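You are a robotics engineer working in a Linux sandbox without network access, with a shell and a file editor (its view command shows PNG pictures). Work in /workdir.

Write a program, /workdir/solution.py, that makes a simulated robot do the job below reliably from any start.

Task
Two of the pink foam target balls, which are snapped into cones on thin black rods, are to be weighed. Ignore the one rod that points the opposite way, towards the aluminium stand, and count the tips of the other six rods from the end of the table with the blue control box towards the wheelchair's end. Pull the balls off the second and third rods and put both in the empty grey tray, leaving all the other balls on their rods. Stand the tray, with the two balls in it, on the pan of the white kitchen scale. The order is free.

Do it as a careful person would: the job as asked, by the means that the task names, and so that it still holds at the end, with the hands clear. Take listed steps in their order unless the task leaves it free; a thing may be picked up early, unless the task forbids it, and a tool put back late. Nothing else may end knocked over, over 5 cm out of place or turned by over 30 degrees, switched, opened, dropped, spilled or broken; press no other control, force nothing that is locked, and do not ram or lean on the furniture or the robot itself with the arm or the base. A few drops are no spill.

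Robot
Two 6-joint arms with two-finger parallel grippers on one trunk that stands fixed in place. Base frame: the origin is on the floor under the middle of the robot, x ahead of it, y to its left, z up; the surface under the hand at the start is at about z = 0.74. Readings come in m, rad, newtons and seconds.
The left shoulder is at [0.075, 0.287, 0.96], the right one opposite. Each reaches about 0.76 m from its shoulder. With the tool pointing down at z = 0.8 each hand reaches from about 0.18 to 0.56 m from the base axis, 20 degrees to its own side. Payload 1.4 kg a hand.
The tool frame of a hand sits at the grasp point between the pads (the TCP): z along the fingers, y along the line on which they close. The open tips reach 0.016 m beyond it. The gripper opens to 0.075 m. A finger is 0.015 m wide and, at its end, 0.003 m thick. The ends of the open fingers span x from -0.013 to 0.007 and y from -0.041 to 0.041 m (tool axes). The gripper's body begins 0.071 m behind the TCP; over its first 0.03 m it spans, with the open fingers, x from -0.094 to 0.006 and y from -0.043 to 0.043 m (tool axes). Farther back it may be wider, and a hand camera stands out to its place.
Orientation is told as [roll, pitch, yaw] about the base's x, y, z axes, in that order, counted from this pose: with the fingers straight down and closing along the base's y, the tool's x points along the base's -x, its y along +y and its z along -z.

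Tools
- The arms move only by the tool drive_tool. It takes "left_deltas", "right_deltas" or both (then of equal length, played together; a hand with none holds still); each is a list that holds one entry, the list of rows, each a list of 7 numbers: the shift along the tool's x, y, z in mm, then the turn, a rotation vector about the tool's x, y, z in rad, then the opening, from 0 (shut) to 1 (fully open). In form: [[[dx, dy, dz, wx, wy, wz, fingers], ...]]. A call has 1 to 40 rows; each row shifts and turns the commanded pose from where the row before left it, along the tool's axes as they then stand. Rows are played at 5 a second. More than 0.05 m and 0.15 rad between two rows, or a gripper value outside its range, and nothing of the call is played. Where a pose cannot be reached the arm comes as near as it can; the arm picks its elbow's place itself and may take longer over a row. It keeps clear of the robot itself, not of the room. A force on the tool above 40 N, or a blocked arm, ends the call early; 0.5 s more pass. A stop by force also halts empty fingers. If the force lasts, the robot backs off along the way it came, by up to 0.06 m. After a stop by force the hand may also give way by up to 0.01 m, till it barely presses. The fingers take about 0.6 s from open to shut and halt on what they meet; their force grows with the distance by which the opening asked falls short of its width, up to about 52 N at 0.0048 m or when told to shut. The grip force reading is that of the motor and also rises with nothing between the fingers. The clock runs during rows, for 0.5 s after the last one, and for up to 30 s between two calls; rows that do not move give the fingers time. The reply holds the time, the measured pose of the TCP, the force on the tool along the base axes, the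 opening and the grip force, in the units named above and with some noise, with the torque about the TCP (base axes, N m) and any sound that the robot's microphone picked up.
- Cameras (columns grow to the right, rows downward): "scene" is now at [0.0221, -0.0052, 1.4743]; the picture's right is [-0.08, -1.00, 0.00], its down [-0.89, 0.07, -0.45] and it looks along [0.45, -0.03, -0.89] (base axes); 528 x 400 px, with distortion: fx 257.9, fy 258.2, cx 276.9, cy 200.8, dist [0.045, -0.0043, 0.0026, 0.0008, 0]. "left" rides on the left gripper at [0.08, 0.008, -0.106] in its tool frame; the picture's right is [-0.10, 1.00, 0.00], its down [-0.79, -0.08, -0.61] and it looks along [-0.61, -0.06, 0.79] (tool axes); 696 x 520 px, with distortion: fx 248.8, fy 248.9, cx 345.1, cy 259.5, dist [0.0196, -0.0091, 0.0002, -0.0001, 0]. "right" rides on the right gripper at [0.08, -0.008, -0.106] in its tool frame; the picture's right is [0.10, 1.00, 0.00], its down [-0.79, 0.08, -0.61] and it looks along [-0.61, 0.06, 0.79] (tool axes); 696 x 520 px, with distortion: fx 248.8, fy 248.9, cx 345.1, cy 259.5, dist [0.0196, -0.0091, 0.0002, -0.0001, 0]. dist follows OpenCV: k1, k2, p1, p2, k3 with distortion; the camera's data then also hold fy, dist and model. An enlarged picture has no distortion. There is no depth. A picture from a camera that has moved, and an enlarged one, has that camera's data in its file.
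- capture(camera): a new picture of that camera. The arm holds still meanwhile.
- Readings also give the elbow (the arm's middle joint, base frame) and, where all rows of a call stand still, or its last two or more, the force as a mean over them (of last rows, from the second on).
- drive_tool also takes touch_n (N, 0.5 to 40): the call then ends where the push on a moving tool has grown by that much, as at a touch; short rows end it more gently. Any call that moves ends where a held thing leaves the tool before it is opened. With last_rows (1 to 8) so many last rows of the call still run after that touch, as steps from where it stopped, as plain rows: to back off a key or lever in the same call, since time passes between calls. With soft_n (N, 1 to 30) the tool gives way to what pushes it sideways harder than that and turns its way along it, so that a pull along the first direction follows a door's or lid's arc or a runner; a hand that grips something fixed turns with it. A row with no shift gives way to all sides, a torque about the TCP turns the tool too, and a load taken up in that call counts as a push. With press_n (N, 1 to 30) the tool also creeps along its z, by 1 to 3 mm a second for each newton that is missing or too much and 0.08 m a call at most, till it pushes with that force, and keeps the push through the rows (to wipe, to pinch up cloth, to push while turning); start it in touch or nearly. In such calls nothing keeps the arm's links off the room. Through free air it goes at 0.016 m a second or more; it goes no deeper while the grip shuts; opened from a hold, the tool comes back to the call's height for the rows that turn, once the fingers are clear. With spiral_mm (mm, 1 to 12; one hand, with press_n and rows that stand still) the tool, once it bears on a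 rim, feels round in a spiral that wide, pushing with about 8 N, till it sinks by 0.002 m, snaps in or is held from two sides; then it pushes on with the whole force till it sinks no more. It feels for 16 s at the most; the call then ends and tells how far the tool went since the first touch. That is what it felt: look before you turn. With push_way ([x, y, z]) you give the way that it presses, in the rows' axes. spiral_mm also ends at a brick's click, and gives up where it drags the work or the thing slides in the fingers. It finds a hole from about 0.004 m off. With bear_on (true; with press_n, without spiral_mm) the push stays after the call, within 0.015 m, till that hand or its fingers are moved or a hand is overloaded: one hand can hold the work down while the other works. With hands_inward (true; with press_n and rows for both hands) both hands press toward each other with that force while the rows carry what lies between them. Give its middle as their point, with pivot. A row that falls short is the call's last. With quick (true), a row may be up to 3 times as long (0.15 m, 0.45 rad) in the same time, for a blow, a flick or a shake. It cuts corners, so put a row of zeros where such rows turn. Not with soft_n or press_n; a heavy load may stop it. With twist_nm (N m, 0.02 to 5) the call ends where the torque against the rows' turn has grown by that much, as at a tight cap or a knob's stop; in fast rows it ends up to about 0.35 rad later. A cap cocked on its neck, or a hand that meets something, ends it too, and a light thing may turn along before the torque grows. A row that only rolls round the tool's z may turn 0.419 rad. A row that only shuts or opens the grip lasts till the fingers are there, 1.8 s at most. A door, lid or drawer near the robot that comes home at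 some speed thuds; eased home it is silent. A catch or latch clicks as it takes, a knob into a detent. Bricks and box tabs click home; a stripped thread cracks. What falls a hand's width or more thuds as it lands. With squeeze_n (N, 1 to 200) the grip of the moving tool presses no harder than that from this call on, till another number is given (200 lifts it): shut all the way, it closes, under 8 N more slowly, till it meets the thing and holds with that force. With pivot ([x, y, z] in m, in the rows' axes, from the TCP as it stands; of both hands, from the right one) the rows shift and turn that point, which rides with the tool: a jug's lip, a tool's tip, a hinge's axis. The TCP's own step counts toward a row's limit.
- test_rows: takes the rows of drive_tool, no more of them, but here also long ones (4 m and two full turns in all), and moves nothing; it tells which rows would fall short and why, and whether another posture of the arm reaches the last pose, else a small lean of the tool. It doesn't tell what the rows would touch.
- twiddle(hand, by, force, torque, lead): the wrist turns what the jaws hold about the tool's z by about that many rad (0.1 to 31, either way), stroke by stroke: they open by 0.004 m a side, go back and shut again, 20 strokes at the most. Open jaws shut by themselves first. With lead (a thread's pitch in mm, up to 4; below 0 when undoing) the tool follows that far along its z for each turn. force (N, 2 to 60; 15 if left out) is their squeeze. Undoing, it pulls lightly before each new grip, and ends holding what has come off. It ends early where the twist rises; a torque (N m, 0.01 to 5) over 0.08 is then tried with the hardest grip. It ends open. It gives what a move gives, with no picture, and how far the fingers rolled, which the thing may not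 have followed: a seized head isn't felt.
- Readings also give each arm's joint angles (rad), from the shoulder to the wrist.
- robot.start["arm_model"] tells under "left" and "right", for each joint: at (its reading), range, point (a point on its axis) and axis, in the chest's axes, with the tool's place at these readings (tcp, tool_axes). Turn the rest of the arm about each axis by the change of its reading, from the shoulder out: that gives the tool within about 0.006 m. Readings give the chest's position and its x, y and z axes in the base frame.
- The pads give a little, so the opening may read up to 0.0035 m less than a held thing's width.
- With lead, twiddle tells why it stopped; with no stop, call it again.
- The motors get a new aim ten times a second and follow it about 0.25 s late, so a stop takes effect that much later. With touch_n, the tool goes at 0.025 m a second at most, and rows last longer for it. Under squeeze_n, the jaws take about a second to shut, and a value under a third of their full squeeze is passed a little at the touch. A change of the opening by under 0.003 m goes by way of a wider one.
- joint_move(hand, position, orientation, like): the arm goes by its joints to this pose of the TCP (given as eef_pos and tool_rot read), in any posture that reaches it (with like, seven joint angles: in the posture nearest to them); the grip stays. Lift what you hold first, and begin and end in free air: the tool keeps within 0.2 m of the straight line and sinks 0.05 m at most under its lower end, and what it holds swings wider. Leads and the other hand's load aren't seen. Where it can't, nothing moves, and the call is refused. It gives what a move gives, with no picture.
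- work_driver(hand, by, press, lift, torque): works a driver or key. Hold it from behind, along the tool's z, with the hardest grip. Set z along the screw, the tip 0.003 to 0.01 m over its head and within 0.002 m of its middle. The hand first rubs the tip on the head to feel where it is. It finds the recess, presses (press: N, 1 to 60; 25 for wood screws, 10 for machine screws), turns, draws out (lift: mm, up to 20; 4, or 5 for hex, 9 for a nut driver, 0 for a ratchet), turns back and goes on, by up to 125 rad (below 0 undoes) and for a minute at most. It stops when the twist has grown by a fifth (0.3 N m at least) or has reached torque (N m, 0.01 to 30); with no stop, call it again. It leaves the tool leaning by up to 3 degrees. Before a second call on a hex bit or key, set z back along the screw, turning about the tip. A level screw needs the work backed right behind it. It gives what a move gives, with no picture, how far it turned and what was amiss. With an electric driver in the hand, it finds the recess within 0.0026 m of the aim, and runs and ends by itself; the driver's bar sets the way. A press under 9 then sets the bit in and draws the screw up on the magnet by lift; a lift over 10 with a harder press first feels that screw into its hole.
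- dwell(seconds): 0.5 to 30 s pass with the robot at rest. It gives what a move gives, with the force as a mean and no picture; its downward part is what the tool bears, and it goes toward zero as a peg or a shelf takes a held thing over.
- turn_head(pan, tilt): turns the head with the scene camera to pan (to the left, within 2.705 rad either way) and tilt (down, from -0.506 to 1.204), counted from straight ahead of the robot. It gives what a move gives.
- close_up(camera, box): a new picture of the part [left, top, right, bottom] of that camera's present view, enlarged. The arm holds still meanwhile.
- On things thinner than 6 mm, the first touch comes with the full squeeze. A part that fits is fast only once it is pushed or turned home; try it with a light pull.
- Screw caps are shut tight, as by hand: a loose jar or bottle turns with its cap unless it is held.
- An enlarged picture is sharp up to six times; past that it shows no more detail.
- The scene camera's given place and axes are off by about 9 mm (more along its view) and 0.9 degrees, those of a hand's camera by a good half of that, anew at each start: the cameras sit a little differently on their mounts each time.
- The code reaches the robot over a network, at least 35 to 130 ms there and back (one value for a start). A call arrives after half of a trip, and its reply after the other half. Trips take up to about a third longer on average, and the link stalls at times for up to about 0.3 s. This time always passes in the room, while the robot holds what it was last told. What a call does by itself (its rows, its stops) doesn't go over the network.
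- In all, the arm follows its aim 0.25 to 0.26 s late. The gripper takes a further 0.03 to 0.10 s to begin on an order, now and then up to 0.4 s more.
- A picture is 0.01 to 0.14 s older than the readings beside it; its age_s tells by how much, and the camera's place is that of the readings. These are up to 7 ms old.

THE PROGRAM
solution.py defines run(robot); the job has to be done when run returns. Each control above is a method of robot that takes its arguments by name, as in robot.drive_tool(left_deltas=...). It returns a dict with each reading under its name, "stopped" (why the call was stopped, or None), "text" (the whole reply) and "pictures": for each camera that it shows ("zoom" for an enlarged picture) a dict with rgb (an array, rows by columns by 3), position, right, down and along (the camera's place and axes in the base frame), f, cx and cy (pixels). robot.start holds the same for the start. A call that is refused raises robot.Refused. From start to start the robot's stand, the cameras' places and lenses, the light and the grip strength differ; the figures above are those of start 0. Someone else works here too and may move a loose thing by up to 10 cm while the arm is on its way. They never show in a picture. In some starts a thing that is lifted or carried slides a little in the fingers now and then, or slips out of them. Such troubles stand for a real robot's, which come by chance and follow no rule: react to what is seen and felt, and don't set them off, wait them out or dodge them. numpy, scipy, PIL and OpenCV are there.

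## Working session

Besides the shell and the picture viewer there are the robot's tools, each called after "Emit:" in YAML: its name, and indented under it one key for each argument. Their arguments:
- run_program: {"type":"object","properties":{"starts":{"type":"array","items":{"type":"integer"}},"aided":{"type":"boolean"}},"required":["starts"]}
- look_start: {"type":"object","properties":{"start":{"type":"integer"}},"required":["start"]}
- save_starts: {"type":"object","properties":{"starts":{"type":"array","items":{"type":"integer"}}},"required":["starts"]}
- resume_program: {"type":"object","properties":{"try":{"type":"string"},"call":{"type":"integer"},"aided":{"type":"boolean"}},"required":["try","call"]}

Start 0 reads:
time: 0.0
left_eef_pos: [0.2575, 0.0882, 1.0189]
left_tool_rot: [-0.007, 0.002, -0.004]
left_ft_force: [-0.4, 0.8, 0.0]
left_moment: [0.05, 0.01, 0.01]
left_width: 0.075
left_grip_force: 0.1
left_joint angles: [0.717, 0.197, 0.0, 1.454, 1.487, 1.564, 0.714]
left_elbow: [0.114, 0.2533, 1.2192]
right_eef_pos: [0.3025, -0.1391, 0.9598]
right_tool_rot: [0.009, 0.0, 0.002]
right_ft_force: [-0.4, -0.2, -0.4]
right_moment: [0.0, 0.0, 0.02]
right_width: 0.075
right_grip_force: 0.0
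right_joint angles: [0.51, 0.213, 0.0, 1.669, 1.255, 1.564, 0.508]
right_elbow: [0.1258, -0.263, 1.2181]
chest position: [0.0, -0.0002, 0.9601]
chest axes: [[1.0, -0.0002, 0.0], [0.0002, 1.0, 0.0], [0.0, 0.0, 1.0]]
head pan, tilt: [-0.075, 1.107]
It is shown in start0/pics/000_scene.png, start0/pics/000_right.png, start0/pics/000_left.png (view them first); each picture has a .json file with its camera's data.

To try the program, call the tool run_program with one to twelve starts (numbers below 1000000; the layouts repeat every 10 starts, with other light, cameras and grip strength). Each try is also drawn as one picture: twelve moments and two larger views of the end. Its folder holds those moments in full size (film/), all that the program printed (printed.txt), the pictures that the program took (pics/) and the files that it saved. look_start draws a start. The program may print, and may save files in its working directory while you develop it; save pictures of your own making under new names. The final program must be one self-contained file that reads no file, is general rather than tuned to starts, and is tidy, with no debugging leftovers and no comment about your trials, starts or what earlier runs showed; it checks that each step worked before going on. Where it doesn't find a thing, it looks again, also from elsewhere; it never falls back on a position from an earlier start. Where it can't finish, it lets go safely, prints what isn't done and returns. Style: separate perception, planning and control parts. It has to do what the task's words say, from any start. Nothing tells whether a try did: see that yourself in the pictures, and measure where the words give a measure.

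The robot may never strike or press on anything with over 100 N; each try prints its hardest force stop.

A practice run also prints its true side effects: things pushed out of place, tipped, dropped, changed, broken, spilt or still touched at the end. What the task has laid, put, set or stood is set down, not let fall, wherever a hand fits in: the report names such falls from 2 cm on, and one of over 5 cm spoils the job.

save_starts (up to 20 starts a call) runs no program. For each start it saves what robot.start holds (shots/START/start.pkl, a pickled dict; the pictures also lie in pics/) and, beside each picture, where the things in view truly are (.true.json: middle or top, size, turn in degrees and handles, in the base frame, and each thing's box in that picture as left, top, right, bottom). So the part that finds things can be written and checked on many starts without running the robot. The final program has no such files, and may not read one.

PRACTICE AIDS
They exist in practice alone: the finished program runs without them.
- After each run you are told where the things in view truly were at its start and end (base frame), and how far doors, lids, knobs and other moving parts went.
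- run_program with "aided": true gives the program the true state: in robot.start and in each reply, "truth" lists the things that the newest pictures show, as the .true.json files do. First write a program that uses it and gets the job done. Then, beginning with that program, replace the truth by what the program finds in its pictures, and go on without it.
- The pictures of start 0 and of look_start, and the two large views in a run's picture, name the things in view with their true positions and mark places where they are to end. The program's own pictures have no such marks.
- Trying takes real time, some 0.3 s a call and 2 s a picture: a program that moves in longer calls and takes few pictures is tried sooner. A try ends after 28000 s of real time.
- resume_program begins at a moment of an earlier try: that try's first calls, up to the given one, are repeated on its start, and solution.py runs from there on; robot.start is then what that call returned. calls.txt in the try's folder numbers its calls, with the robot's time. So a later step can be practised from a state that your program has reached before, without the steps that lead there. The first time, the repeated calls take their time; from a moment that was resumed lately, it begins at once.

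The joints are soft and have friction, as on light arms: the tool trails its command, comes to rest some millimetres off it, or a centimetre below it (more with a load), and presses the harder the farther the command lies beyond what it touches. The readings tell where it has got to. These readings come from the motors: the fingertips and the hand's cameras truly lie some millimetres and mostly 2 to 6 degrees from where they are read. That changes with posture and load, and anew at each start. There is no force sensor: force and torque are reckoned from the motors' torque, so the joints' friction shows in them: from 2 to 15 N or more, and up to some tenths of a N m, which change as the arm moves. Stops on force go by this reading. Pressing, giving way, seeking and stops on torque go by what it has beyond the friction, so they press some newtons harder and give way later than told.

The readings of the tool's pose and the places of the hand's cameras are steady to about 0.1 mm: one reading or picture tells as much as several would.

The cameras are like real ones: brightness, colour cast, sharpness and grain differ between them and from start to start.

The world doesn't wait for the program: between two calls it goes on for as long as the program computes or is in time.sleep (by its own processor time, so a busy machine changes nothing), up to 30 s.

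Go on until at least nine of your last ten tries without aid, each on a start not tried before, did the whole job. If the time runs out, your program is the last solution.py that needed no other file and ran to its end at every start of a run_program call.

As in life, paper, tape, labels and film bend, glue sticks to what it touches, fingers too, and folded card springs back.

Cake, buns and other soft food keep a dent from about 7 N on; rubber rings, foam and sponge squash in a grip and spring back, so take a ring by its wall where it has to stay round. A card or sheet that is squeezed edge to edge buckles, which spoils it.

```bash
cd /workdir && ls -laR . | head -50 && cat start0/pics/*.json; nproc; free -g; python3 -c "import numpy, scipy, cv2, PIL; print(numpy.__version__, scipy.__version__, cv2.__version__, PIL.__version__)"; python3 --version
```

```text
.:
total 16
drwxr-xr-x  4 agent agent 4096 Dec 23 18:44 .
drwxr-xr-x 22 root  root  4096 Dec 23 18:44 ..
drwxr-xr-x  2 agent agent 4096 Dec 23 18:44 pics
drwxr-xr-x  3 agent agent 4096 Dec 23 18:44 start0

./pics:
total 8
drwxr-xr-x 2 agent agent 4096 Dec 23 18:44 .
drwxr-xr-x 4 agent agent 4096 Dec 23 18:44 ..

./start0:
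total 12
drwxr-xr-x 3 agent agent 4096 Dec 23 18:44 .
drwxr-xr-x 4 agent agent 4096 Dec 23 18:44 ..
drwxr-xr-x 2 agent agent 4096 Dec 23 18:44 pics

./start0/pics:
total 1292
drwxr-xr-x 2 agent agent   4096 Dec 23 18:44 .
drwxr-xr-x 3 agent agent   4096 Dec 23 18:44 ..
-rw-r--r-- 1 agent agent    277 Jan  1  1970 000_left.json
-rw-r--r-- 1 agent agent 485847 Jan  1  1970 000_left.png
-rw-r--r-- 1 agent agent    274 Jan  1  1970 000_right.json
-rw-r--r-- 1 agent agent 536846 Jan  1  1970 000_right.png
-rw-r--r-- 1 agent agent    275 Jan  1  1970 000_scene.json
-rw-r--r-- 1 agent agent 271570 Jan  1  1970 000_scene.png
{"position": [0.1774, 0.0961, 1.1252], "right": [0.0998, 0.995, -0.0069], "down": [0.7881, -0.0748, 0.611], "along": [0.6074, -0.0664, -0.7917], "f": 248.8, "cx": 345.1, "cy": 259.5, "fy": 248.9, "dist": [0.0196, -0.0091, 0.0002, -0.0001, 0], "model": "radial", "age_s": 0.027}{"position": [0.2231, -0.148, 1.0656], "right": [-0.1003, 0.995, 0.008], "down": [0.786, 0.0743, 0.6139], "along": [0.6102, 0.0678, -0.7894], "f": 248.8, "cx": 345.1, "cy": 259.5, "fy": 248.9, "dist": [0.0196, -0.0091, 0.0002, -0.0001, 0], "model": "radial", "age_s": 0.039}{"position": [0.0221, -0.0052, 1.4743], "right": [-0.0759, -0.9971, 0.0], "down": [-0.892, 0.0679, -0.447], "along": [0.4457, -0.0339, -0.8945], "f": 257.9, "cx": 276.9, "cy": 200.8, "fy": 258.2, "dist": [0.045, -0.0043, 0.0026, 0.0008, 0], "model": "radial", "age_s": 0.049}2
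               total        used        free      shared  buff/cache   available
Mem:               3           0           3           0           0           3
Swap:              0           0           0
2.3.5 1.16.1 4.12.0 12.3.0
Python 3.13.15
```

View /workdir/start0/pics/000_scene.png

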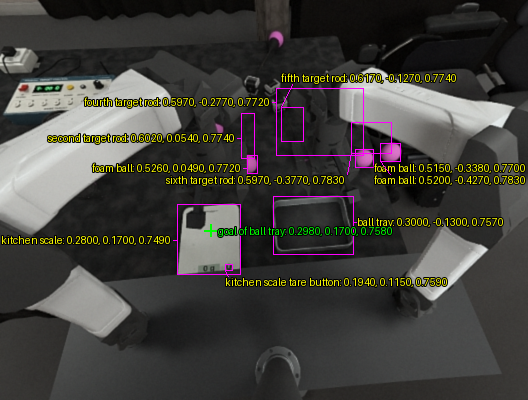

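View /workdir/start0/pics/000_right.png

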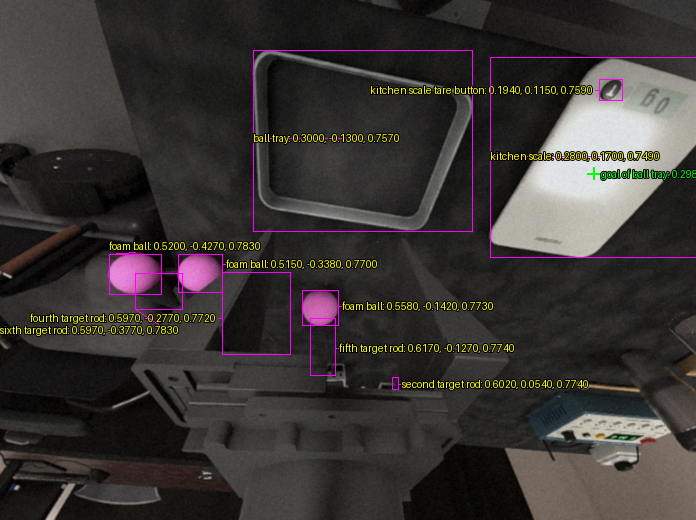

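View /workdir/start0/pics/000_left.png

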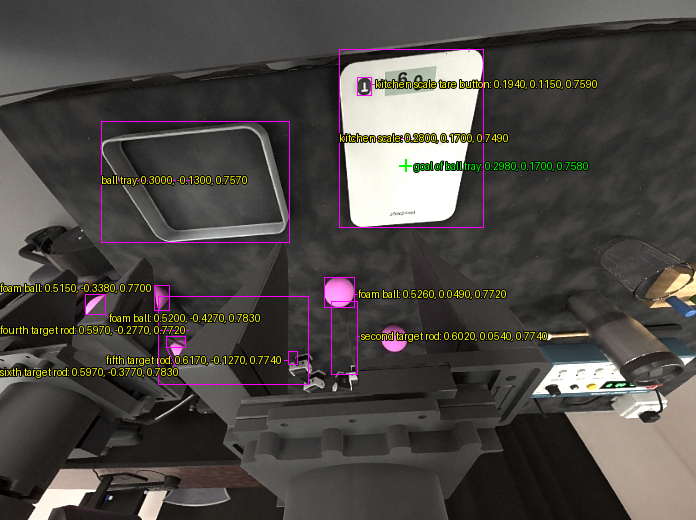

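Emit:
save_starts:
  starts: [0,1,2,3,4,5,6,7,8,9,10,11,12,13,14,15,16,17,18,19]

```text
shots/0: start.pkl, pics/000_scene.true.json, pics/000_right.true.json, pics/000_left.true.json
shots/1: start.pkl, pics/000_scene.true.json, pics/000_right.true.json, pics/000_left.true.json
shots/2: start.pkl, pics/000_scene.true.json, pics/000_right.true.json, pics/000_left.true.json
shots/3: start.pkl, pics/000_scene.true.json, pics/000_right.true.json, pics/000_left.true.json
shots/4: start.pkl, pics/000_scene.true.json, pics/000_right.true.json, pics/000_left.true.json
shots/5: start.pkl, pics/000_scene.true.json, pics/000_right.true.json, pics/000_left.true.json
shots/6: start.pkl, pics/000_scene.true.json, pics/000_right.true.json, pics/000_left.true.json
shots/7: start.pkl, pics/000_scene.true.json, pics/000_right.true.json, pics/000_left.true.json
shots/8: start.pkl, pics/000_scene.true.json, pics/000_right.true.json, pics/000_left.true.json
shots/9: start.pkl, pics/000_scene.true.json, pics/000_right.true.json, pics/000_left.true.json
shots/10: start.pkl, pics/000_scene.true.json, pics/000_right.true.json, pics/000_left.true.json
shots/11: start.pkl, pics/000_scene.true.json, pics/000_right.true.json, pics/000_left.true.json
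shots/12: start.pkl, pics/000_scene.true.json, pics/000_right.true.json, pics/000_left.true.json
shots/13: start.pkl, pics/000_scene.true.json, pics/000_right.true.json, pics/000_left.true.json
shots/14: start.pkl, pics/000_scene.true.json, pics/000_right.true.json, pics/000_left.true.json
shots/15: start.pkl, pics/000_scene.true.json, pics/000_right.true.json, pics/000_left.true.json
shots/16: start.pkl, pics/000_scene.true.json, pics/000_right.true.json, pics/000_left.true.json
shots/17: start.pkl, pics/000_scene.true.json, pics/000_right.true.json, pics/000_left.true.json
shots/18: start.pkl, pics/000_scene.true.json, pics/000_right.true.json, pics/000_left.true.json
shots/19: start.pkl, pics/000_scene.true.json, pics/000_right.true.json, pics/000_left.true.json
```

Emit:
look_start:
  start: 1

```text
time: 0.0
left_eef_pos: [0.2951, 0.1533, 1.0259]
left_tool_rot: [-0.004, 0.007, 0.0]
left_ft_force: [0.3, 1.6, 0.3]
left_moment: [0.0, 0.01, -0.01]
left_width: 0.0751
left_grip_force: 0.1
left_joint angles: [0.48, 0.185, 0.0, 1.442, 1.52, 1.564, 0.48]
left_elbow: [0.121, 0.2681, 1.2189]
right_eef_pos: [0.2599, -0.4656, 0.9795]
right_tool_rot: [-0.011, 0.002, -0.005]
right_ft_force: [0.9, 0.5, 1.0]
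right_moment: [-0.01, -0.01, -0.05]
right_width: 0.0751
right_grip_force: 0.1
right_joint angles: [-0.592, 0.084, 0.0, 1.742, 1.312, 1.58, -0.586]
right_elbow: [0.0951, -0.323, 1.223]
chest position: [0.0, -0.0, 0.9599]
chest axes: [[1.0, -0.0002, 0.0], [0.0002, 1.0, 0.0], [0.0, 0.0, 1.0]]
head pan, tilt: [-0.319, 1.042]
pictures: runs/002_start1/pics/000_scene.png, runs/002_start1/pics/000_right.png, runs/002_start1/pics/000_left.png
```

```bash
cd /workdir && ls -R shots/0 runs; cat shots/0/pics/000_scene.true.json; echo; python3 -c "
import pickle
d=pickle.load(open('shots/0/start.pkl','rb'))
for k,v in d.items():
    if k=='pictures':
        for c,p in v.items():
            print(c,{a:(b if a!='rgb' else b.shape) for a,b in p.items()})
    else: print(k,repr(v))
"
```

```text
runs:
002_start1

runs/002_start1:
pics

runs/002_start1/pics:
000_left.json
000_left.png
000_right.json
000_right.png
000_scene.json
000_scene.png

shots/0:
pics
start.pkl

shots/0/pics:
000_left.json
000_left.png
000_left.true.json
000_right.json
000_right.png
000_right.true.json
000_scene.json
000_scene.png
000_scene.true.json
{"time_s": 0.0, "things": [{"name": "fifth target rod", "centre": [0.617, -0.127, 0.774], "handles": [[0.606, -0.147, 0.774]], "moves": "turns", "axis": [0.02, 0.01, -1.0], "pivot": [0.766, -0.089, 0.778], "now": 0.0, "shut_open": [0.0, 8.0], "box": [281, 107, 303, 141]}, {"name": "second target rod", "centre": [0.602, 0.054, 0.774], "handles": [[0.572, 0.035, 0.773]], "moves": "turns", "axis": [0.02, 0.0, -1.0], "pivot": [0.834, 0.067, 0.778], "now": 0.0, "shut_open": [0.0, 8.0], "box": [241, 113, 254, 158]}, {"name": "ball tray", "centre": [0.3, -0.13, 0.757], "size": [0.16, 0.22, 0.035], "yaw": 0.0, "tilt": 0, "foot_top_z": [0.74, 0.775], "box": [273, 196, 353, 254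]}, {"name": "kitchen scale pan", "top": [0.298, 0.17, 0.758], "size": [0.146, 0.14], "yaw": -90.0}, {"name": "kitchen scale tare button", "centre": [0.194, 0.115, 0.759], "handles": [[0.194, 0.115, 0.761]], "moves": "slides", "axis": [0.0, 0.0, -1.0], "now": -0.0, "shut_open": [0.0, 0.002], "box": [225, 264, 232, 270]}, {"name": "kitchen scale", "centre": [0.28, 0.17, 0.749], "size": [0.17, 0.22, 0.018], "yaw": -90.0, "tilt": 0, "foot_top_z": [0.74, 0.758], "box": [177, 204, 240, 274]}, {"name": "foam ball", "centre": [0.558, -0.142, 0.773], "size": [0.062, 0.062, 0.062], "yaw": -75.0, "tilt": 91, "foot_top_z": [0.735, 0.811]}, {"name": "foam ball", "centre": [0.515, -0.338, 0.77], "size": [0.06, 0.06, 0.06], "yaw": -53.0, "tilt": 91, "foot_top_z": [0.727, 0.812], "box": [355, 149, 373, 167]}, {"name": "foam ball", "centre": [0.526, 0.049, 0.772], "size": [0.06, 0.06, 0.06], "yaw": -87.0, "tilt": 91, "foot_top_z": [0.74, 0.804], "box": [247, 155, 257, 173]}, {"name": "fourth target rod", "centre": [0.597, -0.277, 0.772], "handles": [[0.56, -0.324, 0.771]], "moves": "turns", "axis": [0.02, 0.01, -1.0], "pivot": [0.866, -0.078, 0.778], "now": 0.0, "shut_open": [0.0, 8.0], "box": [276, 88, 363, 155]}, {"name": "foam ball", "centre": [0.52, -0.427, 0.783], "size": [0.061, 0.061, 0.061], "yaw": -57.0, "tilt": 89, "foot_top_z": [0.741, 0.826], "box": [380, 143, 400, 161]}, {"name": "sixth target rod", "centre": [0.597, -0.377, 0.783], "handles": [[0.567, -0.416, 0.783]], "moves": "turns", "axis": [-0.01, -0.01, -1.0], "pivot": [0.848, -0.213, 0.779], "now": 0.0, "shut_open": [0.0, 8.0], "box": [351, 122, 391, 153]}]}
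stopped None
text 'time: 0.0\nleft_eef_pos: [0.2575, 0.0882, 1.0189]\nleft_tool_rot: [-0.007, 0.002, -0.004]\nleft_ft_force: [-0.4, 0.8, 0.0]\nleft_moment: [0.05, 0.01, 0.01]\nleft_width: 0.075\nleft_grip_force: 0.1\nleft_joint angles: [0.717, 0.197, 0.0, 1.454, 1.487, 1.564, 0.714]\nleft_elbow: [0.114, 0.2533, 1.2192]\nright_eef_pos: [0.3025, -0.1391, 0.9598]\nright_tool_rot: [0.009, 0.0, 0.002]\nright_ft_force: [-0.4, -0.2, -0.4]\nright_moment: [0.0, 0.0, 0.02]\nright_width: 0.075\nright_grip_force: 0.0\nright_joint angles: [0.51, 0.213, 0.0, 1.669, 1.255, 1.564, 0.508]\nright_elbow: [0.1258, -0.263, 1.2181]\nchest position: [0.0, -0.0002, 0.9601]\nchest axes: [[1.0, -0.0002, 0.0], [0.0002, 1.0, 0.0], [0.0, 0.0, 1.0]]\nhead pan, tilt: [-0.075, 1.107]'
time 0.0
left_eef_pos [0.2575, 0.0882, 1.0189]
left_tool_rot [-0.007, 0.002, -0.004]
left_ft_force [-0.4, 0.8, 0.0]
left_moment [0.05, 0.01, 0.01]
left_width 0.075
left_grip_force 0.1
left_joint angles [0.717, 0.197, 0.0, 1.454, 1.487, 1.564, 0.714]
left_elbow [0.114, 0.2533, 1.2192]
right_eef_pos [0.3025, -0.1391, 0.9598]
right_tool_rot [0.009, 0.0, 0.002]
right_ft_force [-0.4, -0.2, -0.4]
right_moment [0.0, 0.0, 0.02]
right_width 0.075
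right_grip_force 0.0
right_joint angles [0.51, 0.213, 0.0, 1.669, 1.255, 1.564, 0.508]
right_elbow [0.1258, -0.263, 1.2181]
chest position [0.0, -0.0002, 0.9601]
chest axes [[1.0, -0.0002, 0.0], [0.0002, 1.0, 0.0], [0.0, 0.0, 1.0]]
head pan, tilt [-0.075, 1.107]
scene {'position': array([ 0.0221, -0.0052,  1.4743]), 'right': array([-0.0759, -0.9971,  0.    ]), 'down': array([-0.892 ,  0.0679, -0.447 ]), 'along': array([ 0.4457, -0.0339, -0.8945]), 'f': 257.9, 'cx': 276.9, 'cy': 200.8, 'fy': 258.2, 'dist': array([ 0.045 , -0.0043,  0.0026,  0.0008,  0.    ]), 'model': 'radial', 'age_s': 0.049, 'rgb': (400, 528, 3)}
right {'position': array([ 0.2231, -0.148 ,  1.0656]), 'right': array([-0.1003,  0.995 ,  0.008 ]), 'down': array([0.786 , 0.0743, 0.6139]), 'along': array([ 0.6102,  0.0678, -0.7894]), 'f': 248.8, 'cx': 345.1, 'cy': 259.5, 'fy': 248.9, 'dist': array([ 0.0196, -0.0091,  0.0002, -0.0001,  0.    ]), 'model': 'radial', 'age_s': 0.039, 'rgb': (520, 696, 3)}
left {'position': array([0.1774, 0.0961, 1.1252]), 'right': array([ 0.0998,  0.995 , -0.0069]), 'down': array([ 0.7881, -0.0748,  0.611 ]), 'along': array([ 0.6074, -0.0664, -0.7917]), 'f': 248.8, 'cx': 345.1, 'cy': 259.5, 'fy': 248.9, 'dist': array([ 0.0196, -0.0091,  0.0002, -0.0001,  0.    ]), 'model': 'radial', 'age_s': 0.027, 'rgb': (520, 696, 3)}
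arm_model {'left': {'at': [0.71733, 0.19652, 0.0, 1.45456, 1.48772, 1.56416, 0.71349], 'range': [[-2.58309, 3.01942], [-1.53589, 2.05949], [0.0, 0.0], [0.03491, 3.05433], [-1.53589, 1.53589], [0.03491, 3.10669], [-2.05949, 2.05949]], 'point': [[0.06, 0.3, -0.0409], [0.0751, 0.2868, 0.0], [0.0751, 0.2868, 0.0], [0.1139, 0.2529, 0.2589], [0.3016, 0.0892, 0.2991], [0.3315, 0.0632, 0.2252], [0.3017, 0.0889, 0.1898]], 'axis': [[0.0, 0.0, -1.0], [0.6574, 0.7536, 0.0], [0.0, 0.0, 0.0], [0.6574, 0.7536, 0.0], [0.6574, 0.7536, 0.0], [0.7536, -0.6574, 0.0027], [0.0024, 0.0068, 1.0]], 'slides': [False, False, False, False, False, False, False], 'tcp': [0.2573, 0.0882, 0.0589], 'tool_axes': [[-1.0, 0.0038, 0.0023], [0.0038, 1.0, -0.0068], [-0.0024, -0.0068, -1.0]]}, 'right': {'at': [0.50894, 0.21363, 0.0, 1.66801, 1.25542, 1.56416, 0.50737], 'range': [[-2.58309, 3.01942], [-1.53589, 2.05949], [0.0, 0.0], [0.03491, 3.05433], [-1.53589, 1.53589], [0.03491, 3.10669], [-2.05949, 2.05949]], 'point': [[0.06, -0.3, -0.0409], [0.0775, -0.2902, 0.0], [0.0775, -0.2902, 0.0], [0.1263, -0.263, 0.258], [0.346, -0.1404, 0.2402], [0.3808, -0.121, 0.1664], [0.3464, -0.1399, 0.1309]], 'axis': [[0.0, 0.0, 1.0], [-0.4873, 0.8733, 0.0], [0.0, 0.0, 0.0], [-0.4873, 0.8733, 0.0], [-0.4873, 0.8733, 0.0], [-0.8732, -0.4873, -0.0046], [0.0007, 0.0081, -1.0]], 'slides': [False, False, False, False, False, False, False], 'tcp': [0.3025, -0.139, -0.0001], 'tool_axes': [[-1.0, -0.0016, -0.0007], [-0.0016, 1.0, 0.0081], [0.0007, 0.0081, -1.0]]}}
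```

```bash
cd /workdir && mkdir -p view && python3 -c "
import pickle,numpy as np,cv2
ims=[]
for s in range(10):
    d=pickle.load(open(f'shots/{s}/start.pkl','rb'))
    im=d['pictures']['scene']['rgb'].copy()
    im=(255*(im/255.)**0.6).astype(np.uint8)
    cv2.putText(im,str(s),(5,25),0,1,(255,255,0),2)
    ims.append(im)
ims+= [ims[0]*0]*2
cv2.imwrite('view/a.png',np.vstack([np.hstack(ims[i*3:i*3+3]) for i in range(4)])[:,:,::-1])
"
```

```text
(no output)
```

View /workdir/view/a.png

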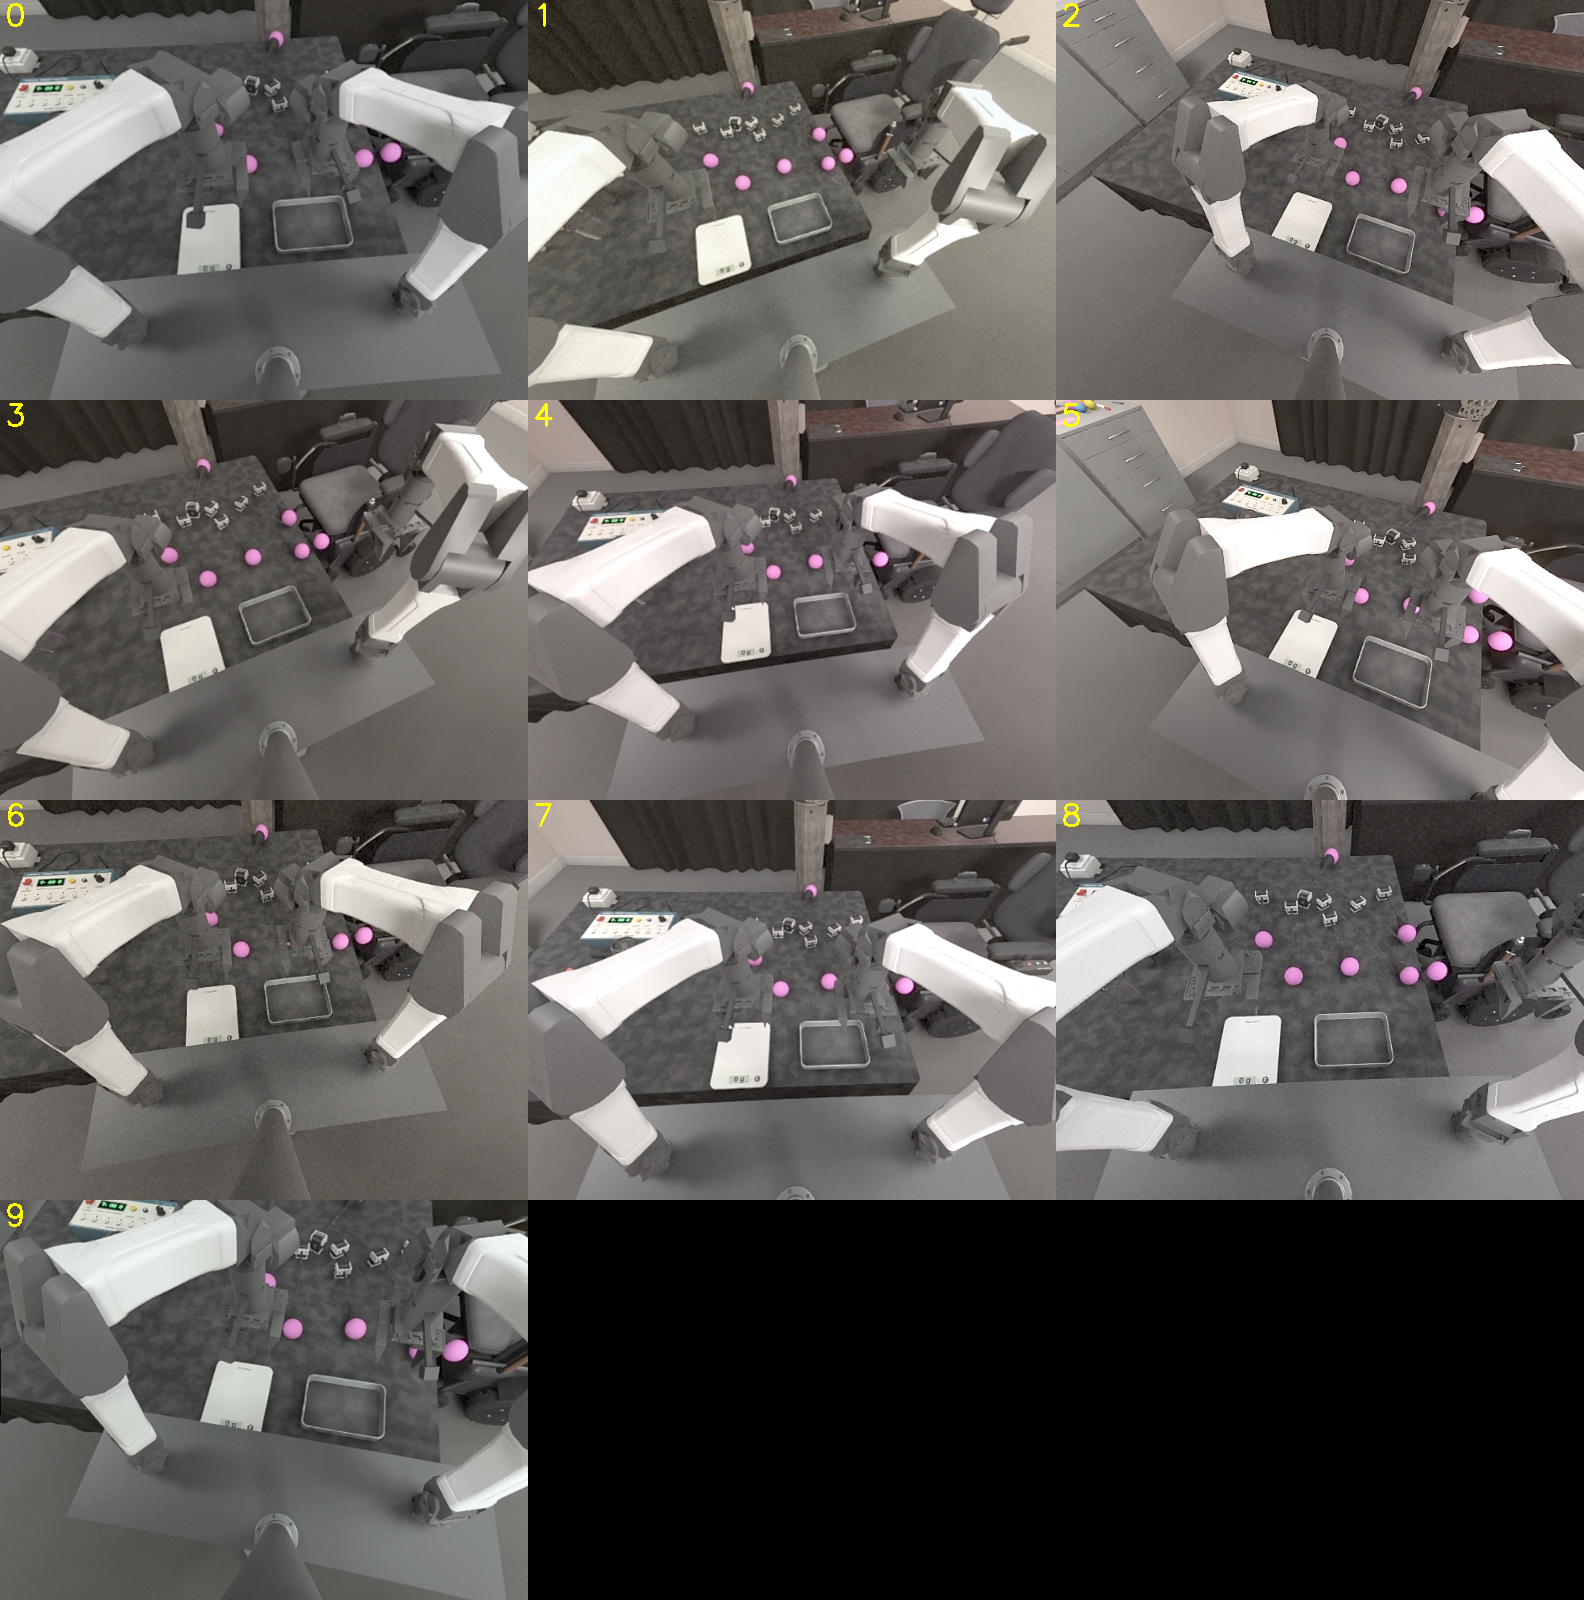

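```bash
cd /workdir && python3 -c "
import json,pickle
for s in range(20):
    things={}
    for c in ['scene','left','right']:
        for t in json.load(open(f'shots/{s}/pics/000_{c}.true.json'))['things']:
            things[(t['name'],tuple(t.get('centre',t.get('top'))))]=t
    d=pickle.load(open(f'shots/{s}/start.pkl','rb'))
    print('==',s,d['left_eef_pos'],d['right_eef_pos'],d['head pan, tilt'],d['pictures']['scene']['position'],d['pictures']['scene']['f'],d['chest position'])
    if s<10 or s==10:
      for k in sorted(things,key=lambda k:(k[0],-k[1][1])):
        t=things[k]
        print('  ',k[0],k[1],t.get('yaw',''),t.get('size',''),t.get('pivot',''))
"
```

```text
== 0 [0.2575, 0.0882, 1.0189] [0.3025, -0.1391, 0.9598] [-0.075, 1.107] [ 0.0221 -0.0052  1.4743] 257.9 [0.0, -0.0002, 0.9601]
   ball tray (0.3, -0.13, 0.757) 0.0 [0.16, 0.22, 0.035] 
   fifth target rod (0.617, -0.127, 0.774)   [0.766, -0.089, 0.778]
   foam ball (0.526, 0.049, 0.772) -87.0 [0.06, 0.06, 0.06] 
   foam ball (0.558, -0.142, 0.773) -75.0 [0.062, 0.062, 0.062] 
   foam ball (0.515, -0.338, 0.77) -53.0 [0.06, 0.06, 0.06] 
   foam ball (0.52, -0.427, 0.783) -57.0 [0.061, 0.061, 0.061] 
   fourth target rod (0.597, -0.277, 0.772)   [0.866, -0.078, 0.778]
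   kitchen scale (0.28, 0.17, 0.749) -90.0 [0.17, 0.22, 0.018] 
   kitchen scale pan (0.298, 0.17, 0.758) -90.0 [0.146, 0.14] 
   kitchen scale tare button (0.194, 0.115, 0.759)   
   second target rod (0.602, 0.054, 0.774)   [0.834, 0.067, 0.778]
   sixth target rod (0.597, -0.377, 0.783)   [0.848, -0.213, 0.779]
== 1 [0.2951, 0.1533, 1.0259] [0.2599, -0.4656, 0.9795] [-0.319, 1.042] [ 0.0237 -0.023   1.4788] 201.1 [0.0, -0.0, 0.9599]
   ball tray (0.35, -0.13, 0.757) 0.0 [0.16, 0.22, 0.035] 
   fifth target rod (0.667, -0.127, 0.774)   [0.816, -0.089, 0.778]
   foam ball (0.576, 0.049, 0.772) -87.0 [0.06, 0.06, 0.06] 
   foam ball (0.565, -0.338, 0.77) -53.0 [0.06, 0.06, 0.06] 
   foam ball (0.57, -0.427, 0.783) -57.0 [0.061, 0.061, 0.061] 
   kitchen scale (0.33, 0.17, 0.749) -90.0 [0.17, 0.22, 0.018] 
   kitchen scale pan (0.348, 0.17, 0.758) -90.0 [0.146, 0.14] 
   kitchen scale tare button (0.244, 0.115, 0.759)   
   second target rod (0.652, 0.054, 0.774)   [0.884, 0.067, 0.778]
   sixth target rod (0.647, -0.377, 0.783)   [0.898, -0.213, 0.779]
== 2 [0.3469, 0.1892, 0.9596] [0.3043, -0.1377, 1.0178] [0.358, 1.072] [0.0206 0.0249 1.4767] 201.9 [0.0001, 0.0001, 0.9602]
   ball tray (0.3, -0.08, 0.757) 0.0 [0.16, 0.22, 0.035] 
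   fifth target rod (0.617, -0.077, 0.774)   [0.766, -0.039, 0.778]
   first target rod (0.751, 0.22, 0.774)   [0.901, 0.238, 0.778]
   foam ball (0.691, 0.213, 0.772) -83.0 [0.06, 0.06, 0.06] 
   foam ball (0.526, 0.099, 0.772) -87.0 [0.06, 0.06, 0.06] 
   foam ball (0.558, -0.092, 0.773) -75.0 [0.062, 0.062, 0.062] 
   foam ball (0.515, -0.288, 0.77) -53.0 [0.06, 0.06, 0.06] 
   foam ball (0.52, -0.377, 0.783) -57.0 [0.061, 0.061, 0.061] 
   fourth target rod (0.597, -0.227, 0.772)   [0.866, -0.028, 0.778]
   kitchen scale (0.28, 0.22, 0.749) -90.0 [0.17, 0.22, 0.018] 
   kitchen scale pan (0.298, 0.22, 0.758) -90.0 [0.146, 0.14] 
   kitchen scale tare button (0.194, 0.165, 0.759)   
   second target rod (0.602, 0.104, 0.774)   [0.834, 0.117, 0.778]
   sixth target rod (0.597, -0.327, 0.783)   [0.848, -0.163, 0.779]
== 3 [0.3078, 0.1329, 0.9599] [0.2586, -0.4641, 1.0006] [-0.37, 1.112] [ 0.0174 -0.0246  1.4739] 218.3 [-0.0, 0.0001, 0.9598]
   ball tray (0.3, -0.13, 0.757) 0.0 [0.16, 0.22, 0.035] 
   fifth target rod (0.617, -0.127, 0.774)   [0.766, -0.089, 0.778]
   foam ball (0.691, 0.163, 0.772) -83.0 [0.06, 0.06, 0.06] 
   foam ball (0.526, 0.049, 0.772) -87.0 [0.06, 0.06, 0.06] 
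   foam ball (0.558, -0.142, 0.773) -75.0 [0.062, 0.062, 0.062] 
   foam ball (0.515, -0.338, 0.77) -53.0 [0.06, 0.06, 0.06] 
   foam ball (0.52, -0.427, 0.783) -57.0 [0.061, 0.061, 0.061] 
   fourth target rod (0.597, -0.277, 0.772)   [0.866, -0.078, 0.778]
   kitchen scale (0.28, 0.17, 0.749) -90.0 [0.17, 0.22, 0.018] 
   kitchen scale pan (0.298, 0.17, 0.758) -90.0 [0.146, 0.14] 
   kitchen scale tare button (0.194, 0.115, 0.759)   
   second target rod (0.602, 0.054, 0.774)   [0.834, 0.067, 0.778]
   sixth target rod (0.597, -0.377, 0.783)   [0.848, -0.213, 0.779]
== 4 [0.3134, 0.1146, 0.9857] [0.3502, -0.1769, 0.9598] [-0.138, 1.058] [ 0.0256 -0.01    1.4778] 196.0 [0.0, 0.0001, 0.9599]
   ball tray (0.35, -0.13, 0.757) 0.0 [0.16, 0.22, 0.035] 
   fifth target rod (0.667, -0.127, 0.774)   [0.816, -0.089, 0.778]
   foam ball (0.576, 0.049, 0.772) -87.0 [0.06, 0.06, 0.06] 
   foam ball (0.608, -0.142, 0.773) -75.0 [0.062, 0.062, 0.062] 
   foam ball (0.565, -0.338, 0.77) -53.0 [0.06, 0.06, 0.06] 
   foam ball (0.57, -0.427, 0.783) -57.0 [0.061, 0.061, 0.061] 
   fourth target rod (0.647, -0.277, 0.772)   [0.916, -0.078, 0.778]
   kitchen scale (0.33, 0.17, 0.749) -90.0 [0.17, 0.22, 0.018] 
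   kitchen scale pan (0.348, 0.17, 0.758) -90.0 [0.146, 0.14] 
   kitchen scale tare button (0.244, 0.115, 0.759)   
   second target rod (0.652, 0.054, 0.774)   [0.884, 0.067, 0.778]
   sixth target rod (0.647, -0.377, 0.783)   [0.898, -0.213, 0.779]
== 5 [0.3032, 0.1416, 0.9598] [0.3204, -0.0973, 0.9602] [0.384, 0.984] [0.0262 0.0291 1.4833] 218.1 [-0.0001, 0.0001, 0.9602]
   ball tray (0.3, -0.08, 0.757) 0.0 [0.16, 0.22, 0.035] 
   fifth target rod (0.617, -0.077, 0.774)   [0.766, -0.039, 0.778]
   foam ball (0.691, 0.213, 0.772) -83.0 [0.06, 0.06, 0.06] 
   foam ball (0.526, 0.099, 0.772) -87.0 [0.06, 0.06, 0.06] 
   foam ball (0.558, -0.092, 0.773) -75.0 [0.062, 0.062, 0.062] 
   foam ball (0.515, -0.288, 0.77) -53.0 [0.06, 0.06, 0.06] 
   foam ball (0.52, -0.377, 0.783) -57.0 [0.061, 0.061, 0.061] 
   fourth target rod (0.597, -0.227, 0.772)   [0.866, -0.028, 0.778]
   kitchen scale (0.28, 0.22, 0.749) -90.0 [0.17, 0.22, 0.018] 
   kitchen scale pan (0.298, 0.22, 0.758) -90.0 [0.146, 0.14] 
   kitchen scale tare button (0.194, 0.165, 0.759)   
   second target rod (0.602, 0.104, 0.774)   [0.834, 0.117, 0.778]
   sixth target rod (0.597, -0.327, 0.783)   [0.848, -0.163, 0.779]
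== 6 [0.3139, 0.1118, 0.9607] [0.3061, -0.1291, 0.9595] [-0.136, 1.169] [ 0.0166 -0.0085  1.4701] 215.2 [0.0001, 0.0, 0.96]
   ball tray (0.3, -0.13, 0.757) 0.0 [0.16, 0.22, 0.035] 
   fifth target rod (0.617, -0.127, 0.774)   [0.766, -0.089, 0.778]
   foam ball (0.691, 0.163, 0.772) -83.0 [0.06, 0.06, 0.06] 
   foam ball (0.526, 0.049, 0.772) -87.0 [0.06, 0.06, 0.06] 
   foam ball (0.558, -0.142, 0.773) -75.0 [0.062, 0.062, 0.062] 
   foam ball (0.515, -0.338, 0.77) -53.0 [0.06, 0.06, 0.06] 
   foam ball (0.52, -0.427, 0.783) -57.0 [0.061, 0.061, 0.061] 
   fourth target rod (0.597, -0.277, 0.772)   [0.866, -0.078, 0.778]
   kitchen scale (0.28, 0.17, 0.749) -90.0 [0.17, 0.22, 0.018] 
   kitchen scale pan (0.298, 0.17, 0.758) -90.0 [0.146, 0.14] 
   kitchen scale tare button (0.194, 0.115, 0.759)   
   second target rod (0.602, 0.054, 0.774)   [0.834, 0.067, 0.778]
   sixth target rod (0.597, -0.377, 0.783)   [0.848, -0.213, 0.779]
== 7 [0.3143, 0.1079, 0.985] [0.2915, -0.1631, 0.9854] [-0.044, 0.972] [ 0.0325 -0.0034  1.4842] 227.2 [0.0, -0.0001, 0.96]
   ball tray (0.35, -0.13, 0.757) 0.0 [0.16, 0.22, 0.035] 
   fifth target rod (0.667, -0.127, 0.774)   [0.816, -0.089, 0.778]
   foam ball (0.576, 0.049, 0.772) -87.0 [0.06, 0.06, 0.06] 
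   foam ball (0.608, -0.142, 0.773) -75.0 [0.062, 0.062, 0.062] 
   foam ball (0.565, -0.338, 0.77) -53.0 [0.06, 0.06, 0.06] 
   foam ball (0.57, -0.427, 0.783) -57.0 [0.061, 0.061, 0.061] 
   fourth target rod (0.647, -0.277, 0.772)   [0.916, -0.078, 0.778]
   kitchen scale (0.33, 0.17, 0.749) -90.0 [0.17, 0.22, 0.018] 
   kitchen scale pan (0.348, 0.17, 0.758) -90.0 [0.146, 0.14] 
   kitchen scale tare button (0.244, 0.115, 0.759)   
   second target rod (0.652, 0.054, 0.774)   [0.884, 0.067, 0.778]
== 8 [0.2766, 0.1851, 1.012] [0.274, -0.4457, 0.9573] [-0.044, 1.049] [ 0.0269 -0.0032  1.4784] 252.4 [0.0, -0.0001, 0.9599]
   ball tray (0.3, -0.08, 0.757) 0.0 [0.16, 0.22, 0.035] 
   fifth target rod (0.617, -0.077, 0.774)   [0.766, -0.038, 0.778]
   foam ball (0.526, 0.099, 0.772) -87.0 [0.06, 0.06, 0.06] 
   foam ball (0.515, -0.288, 0.77) -53.0 [0.06, 0.06, 0.06] 
   foam ball (0.52, -0.377, 0.783) -57.0 [0.061, 0.061, 0.061] 
   fourth target rod (0.597, -0.227, 0.772)   [0.866, -0.028, 0.778]
   kitchen scale (0.28, 0.22, 0.749) -90.0 [0.17, 0.22, 0.018] 
   kitchen scale pan (0.298, 0.22, 0.758) -90.0 [0.146, 0.14] 
   kitchen scale tare button (0.194, 0.165, 0.759)   
   second target rod (0.602, 0.104, 0.774)   [0.834, 0.117, 0.778]
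   sixth target rod (0.597, -0.326, 0.783)   [0.848, -0.162, 0.779]
== 9 [0.3106, 0.1217, 0.9884] [0.3422, -0.196, 0.9595] [0.168, 1.197] [0.014  0.0102 1.4684] 273.2 [-0.0, 0.0, 0.9599]
   ball tray (0.3, -0.13, 0.757) 0.0 [0.16, 0.22, 0.035] 
   fifth target rod (0.617, -0.127, 0.774)   [0.766, -0.089, 0.778]
   foam ball (0.691, 0.163, 0.772) -83.0 [0.06, 0.06, 0.06] 
   foam ball (0.526, 0.049, 0.772) -87.0 [0.06, 0.06, 0.06] 
   foam ball (0.558, -0.142, 0.773) -75.0 [0.062, 0.062, 0.062] 
   foam ball (0.515, -0.338, 0.77) -53.0 [0.06, 0.06, 0.06] 
   foam ball (0.7, -0.363, 0.774) -77.0 [0.064, 0.064, 0.064] 
   foam ball (0.52, -0.427, 0.783) -57.0 [0.061, 0.061, 0.061] 
   fourth target rod (0.597, -0.277, 0.772)   [0.866, -0.078, 0.778]
   kitchen scale (0.28, 0.17, 0.749) -90.0 [0.17, 0.22, 0.018] 
   kitchen scale pan (0.298, 0.17, 0.758) -90.0 [0.146, 0.14] 
   kitchen scale tare button (0.194, 0.115, 0.759)   
   second target rod (0.602, 0.054, 0.774)   [0.834, 0.067, 0.778]
   sixth target rod (0.597, -0.377, 0.783)   [0.848, -0.213, 0.779]
== 10 [0.3175, 0.1039, 0.9818] [0.3095, -0.1225, 0.9903] [-0.093, 0.972] [ 0.0321 -0.0072  1.4842] 217.3 [0.0, -0.0001, 0.9599]
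   ball tray (0.3, -0.13, 0.757) 0.0 [0.16, 0.22, 0.035] 
   fifth target rod (0.617, -0.127, 0.774)   [0.766, -0.089, 0.778]
   foam ball (0.691, 0.163, 0.772) -83.0 [0.06, 0.06, 0.06] 
   foam ball (0.526, 0.049, 0.772) -87.0 [0.06, 0.06, 0.06] 
   foam ball (0.558, -0.142, 0.773) -75.0 [0.062, 0.062, 0.062] 
   foam ball (0.515, -0.338, 0.77) -53.0 [0.06, 0.06, 0.06] 
   foam ball (0.52, -0.427, 0.783) -57.0 [0.061, 0.061, 0.061] 
   fourth target rod (0.597, -0.277, 0.772)   [0.866, -0.078, 0.778]
   kitchen scale (0.28, 0.17, 0.749) -90.0 [0.17, 0.22, 0.018] 
   kitchen scale pan (0.298, 0.17, 0.758) -90.0 [0.146, 0.14] 
   kitchen scale tare button (0.194, 0.115, 0.759)   
   second target rod (0.602, 0.054, 0.774)   [0.834, 0.067, 0.778]
   sixth target rod (0.597, -0.377, 0.783)   [0.848, -0.213, 0.779]
== 11 [0.2473, 0.1139, 1.0245] [0.2601, -0.4654, 0.958] [0.269, 1.115] [0.0193 0.018  1.4737] 244.7 [-0.0002, 0.0001, 0.96]
== 12 [0.3071, 0.1275, 0.9601] [0.3125, -0.1141, 0.9599] [0.086, 1.168] [0.0171 0.0054 1.4703] 224.0 [-0.0001, -0.0001, 0.9601]
== 13 [0.3025, 0.1437, 1.0049] [0.3042, -0.1376, 0.9599] [-0.244, 1.065] [ 0.0236 -0.0173  1.4771] 249.5 [0.0002, -0.0, 0.9601]
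== 14 [0.3532, 0.1782, 0.9602] [0.3001, -0.1447, 0.9878] [-0.072, 1.08] [ 0.0243 -0.005   1.4762] 227.0 [0.0002, -0.0, 0.9601]
== 15 [0.3039, 0.1403, 0.9599] [0.273, -0.4454, 0.9583] [-0.147, 1.009] [ 0.0292 -0.011   1.4814] 200.3 [0.0, -0.0001, 0.96]
== 16 [0.3011, 0.1465, 1.0085] [0.2957, -0.1522, 1.0273] [-0.054, 1.035] [ 0.0279 -0.004   1.4795] 222.2 [-0.0002, -0.0001, 0.9599]
== 17 [0.31, 0.1254, 0.9598] [0.2587, -0.4645, 0.9572] [-0.26, 0.942] [ 0.0319 -0.0207  1.4865] 273.6 [-0.0, 0.0001, 0.9599]
== 18 [0.3308, 0.2129, 0.9608] [0.2735, -0.4452, 0.9569] [0.14, 0.988] [0.0307 0.0108 1.4829] 222.6 [-0.0, -0.0001, 0.96]
== 19 [0.2608, 0.0829, 1.0054] [0.3058, -0.132, 1.0055] [0.138, 1.023] [0.0283 0.0103 1.4804] 213.1 [0.0001, -0.0001, 0.9599]
```

```bash
mkdir -p /workdir/dev && cd /workdir && cat > dev/lib0.py <<'EOF'
import numpy as np, cv2, pickle, time
from scipy.spatial.transform import Rotation as Rot
R0=np.diag([-1.,1,-1])
def Rof(rpy): return Rot.from_euler('xyz',rpy).as_matrix()@R0
def rpyof(R): return Rot.from_matrix(R@R0).as_euler('xyz')
np.set_printoptions(precision=4,suppress=True,linewidth=160)
class B:
    def __init__(s,robot):
        s.r=robot; s.last=robot.start; s.log=[('start',{},robot.start)]
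        s.grip={h:min(1,s.last[h+'_width']/0.075) for h in('left','right')}
        s.cmd={h:s.pose(h) for h in('left','right')}
    def call(s,name,**k):
        o=getattr(s.r,name)(**k)
        s.log.append((name,k,o))
        if 'left_eef_pos' in o: s.last=o
        return o
    def pose(s,h): return np.array(s.last[h+'_eef_pos']),Rof(s.last[h+'_tool_rot'])
    def rows(s,p0,Ra,p1,Rb,g,step=0.02,turn=0.08):
        rv=Rot.from_matrix(Ra.T@Rb).as_rotvec()
        n=max(1,int(np.ceil(max(np.linalg.norm(p1-p0)/step,np.linalg.norm(rv)/turn))))
        R=Ra; out=[]
        for i in range(n):
            out.append([*(R.T@(p1-p0)/n*1000),*(rv/n),g]); R=R@Rot.from_rotvec(rv/n).as_matrix()
        return [[float(x) for x in r] for r in out]
    def go(s,h,p,rpy=None,g=None,step=0.02,turn=0.08,frm='cmd',**k):
        if g is not None: s.grip[h]=g
        p0,Ra=s.cmd[h] if frm=='cmd' else s.pose(h)
        Rb=Ra if rpy is None else Rof(rpy)
        rows=s.rows(p0,Ra,np.array(p,float),Rb,s.grip[h],step,turn)
        for i in range(0,len(rows),40):
            o=s.call('drive_tool',**{h+'_deltas':[rows[i:i+40]]},**k)
            if o['stopped']: break
        s.cmd[h]=(np.array(p,float),Rb)
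        s.show(h,o,p)
        return o
    def show(s,h,o,p=None):
        q=np.array(o[h+'_eef_pos'])
        print(f"t={o['time']} {h} pos",q,'err',None if p is None else (q-p)*1000,'rot',o[h+'_tool_rot'],'F',o[h+'_ft_force'],'w',o[h+'_width'],o[h+'_grip_force'],'stop',o['stopped'],list(o.get('pictures',{})))
    def save(s): pickle.dump(s.log,open('log.pkl','wb'))
EOF
cat dev/lib0.py > solution.py && cat >> solution.py <<'EOF'
def run(robot):
    b=B(robot)
    print([a for a in dir(robot) if not a.startswith('_')])
    o=b.go('left',[0.25,0.42,1.0],[0,0,0]); print(o['text'])
    o=b.go('right',[0.25,-0.42,1.0],[0,0,0])
    o=b.call('turn_head',pan=0,tilt=0.95); print(o['text'])
    o=b.call('capture',camera='scene'); print(o['text'])
    o=b.call('close_up',camera='scene',box=[170,60,390,226]); print(o['text'])
    print({k:(v if k!='rgb' else v.shape) for k,v in o['pictures']['zoom'].items()})
    o=b.call('close_up',camera='scene',box=[170,180,390,346])
    o=b.call('close_up',camera='scene',box=[210,120,340,218])
    b.go('left',[0.40,0.05,0.92],[0,-0.52,0])
    b.call('capture',camera='left')
    b.go('left',[0.47,0.049,0.86],[0,-0.52,0])
    b.call('capture',camera='left')
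    o=b.call('close_up',camera='left',box=[230,160,460,332])
    b.call('capture',camera='scene')
    b.go('right',[0.3,-0.35,0.9],[0,0,0])
    b.call('capture',camera='right')
    b.go('right',[0.3,-0.25,0.84],[0,0,0])
    b.call('capture',camera='right')
    b.go('right',[0.3,-0.25,0.84],[0,0,0],g=0)
    b.call('capture',camera='right')
    b.save()
EOF
```

```text
(no output)
```

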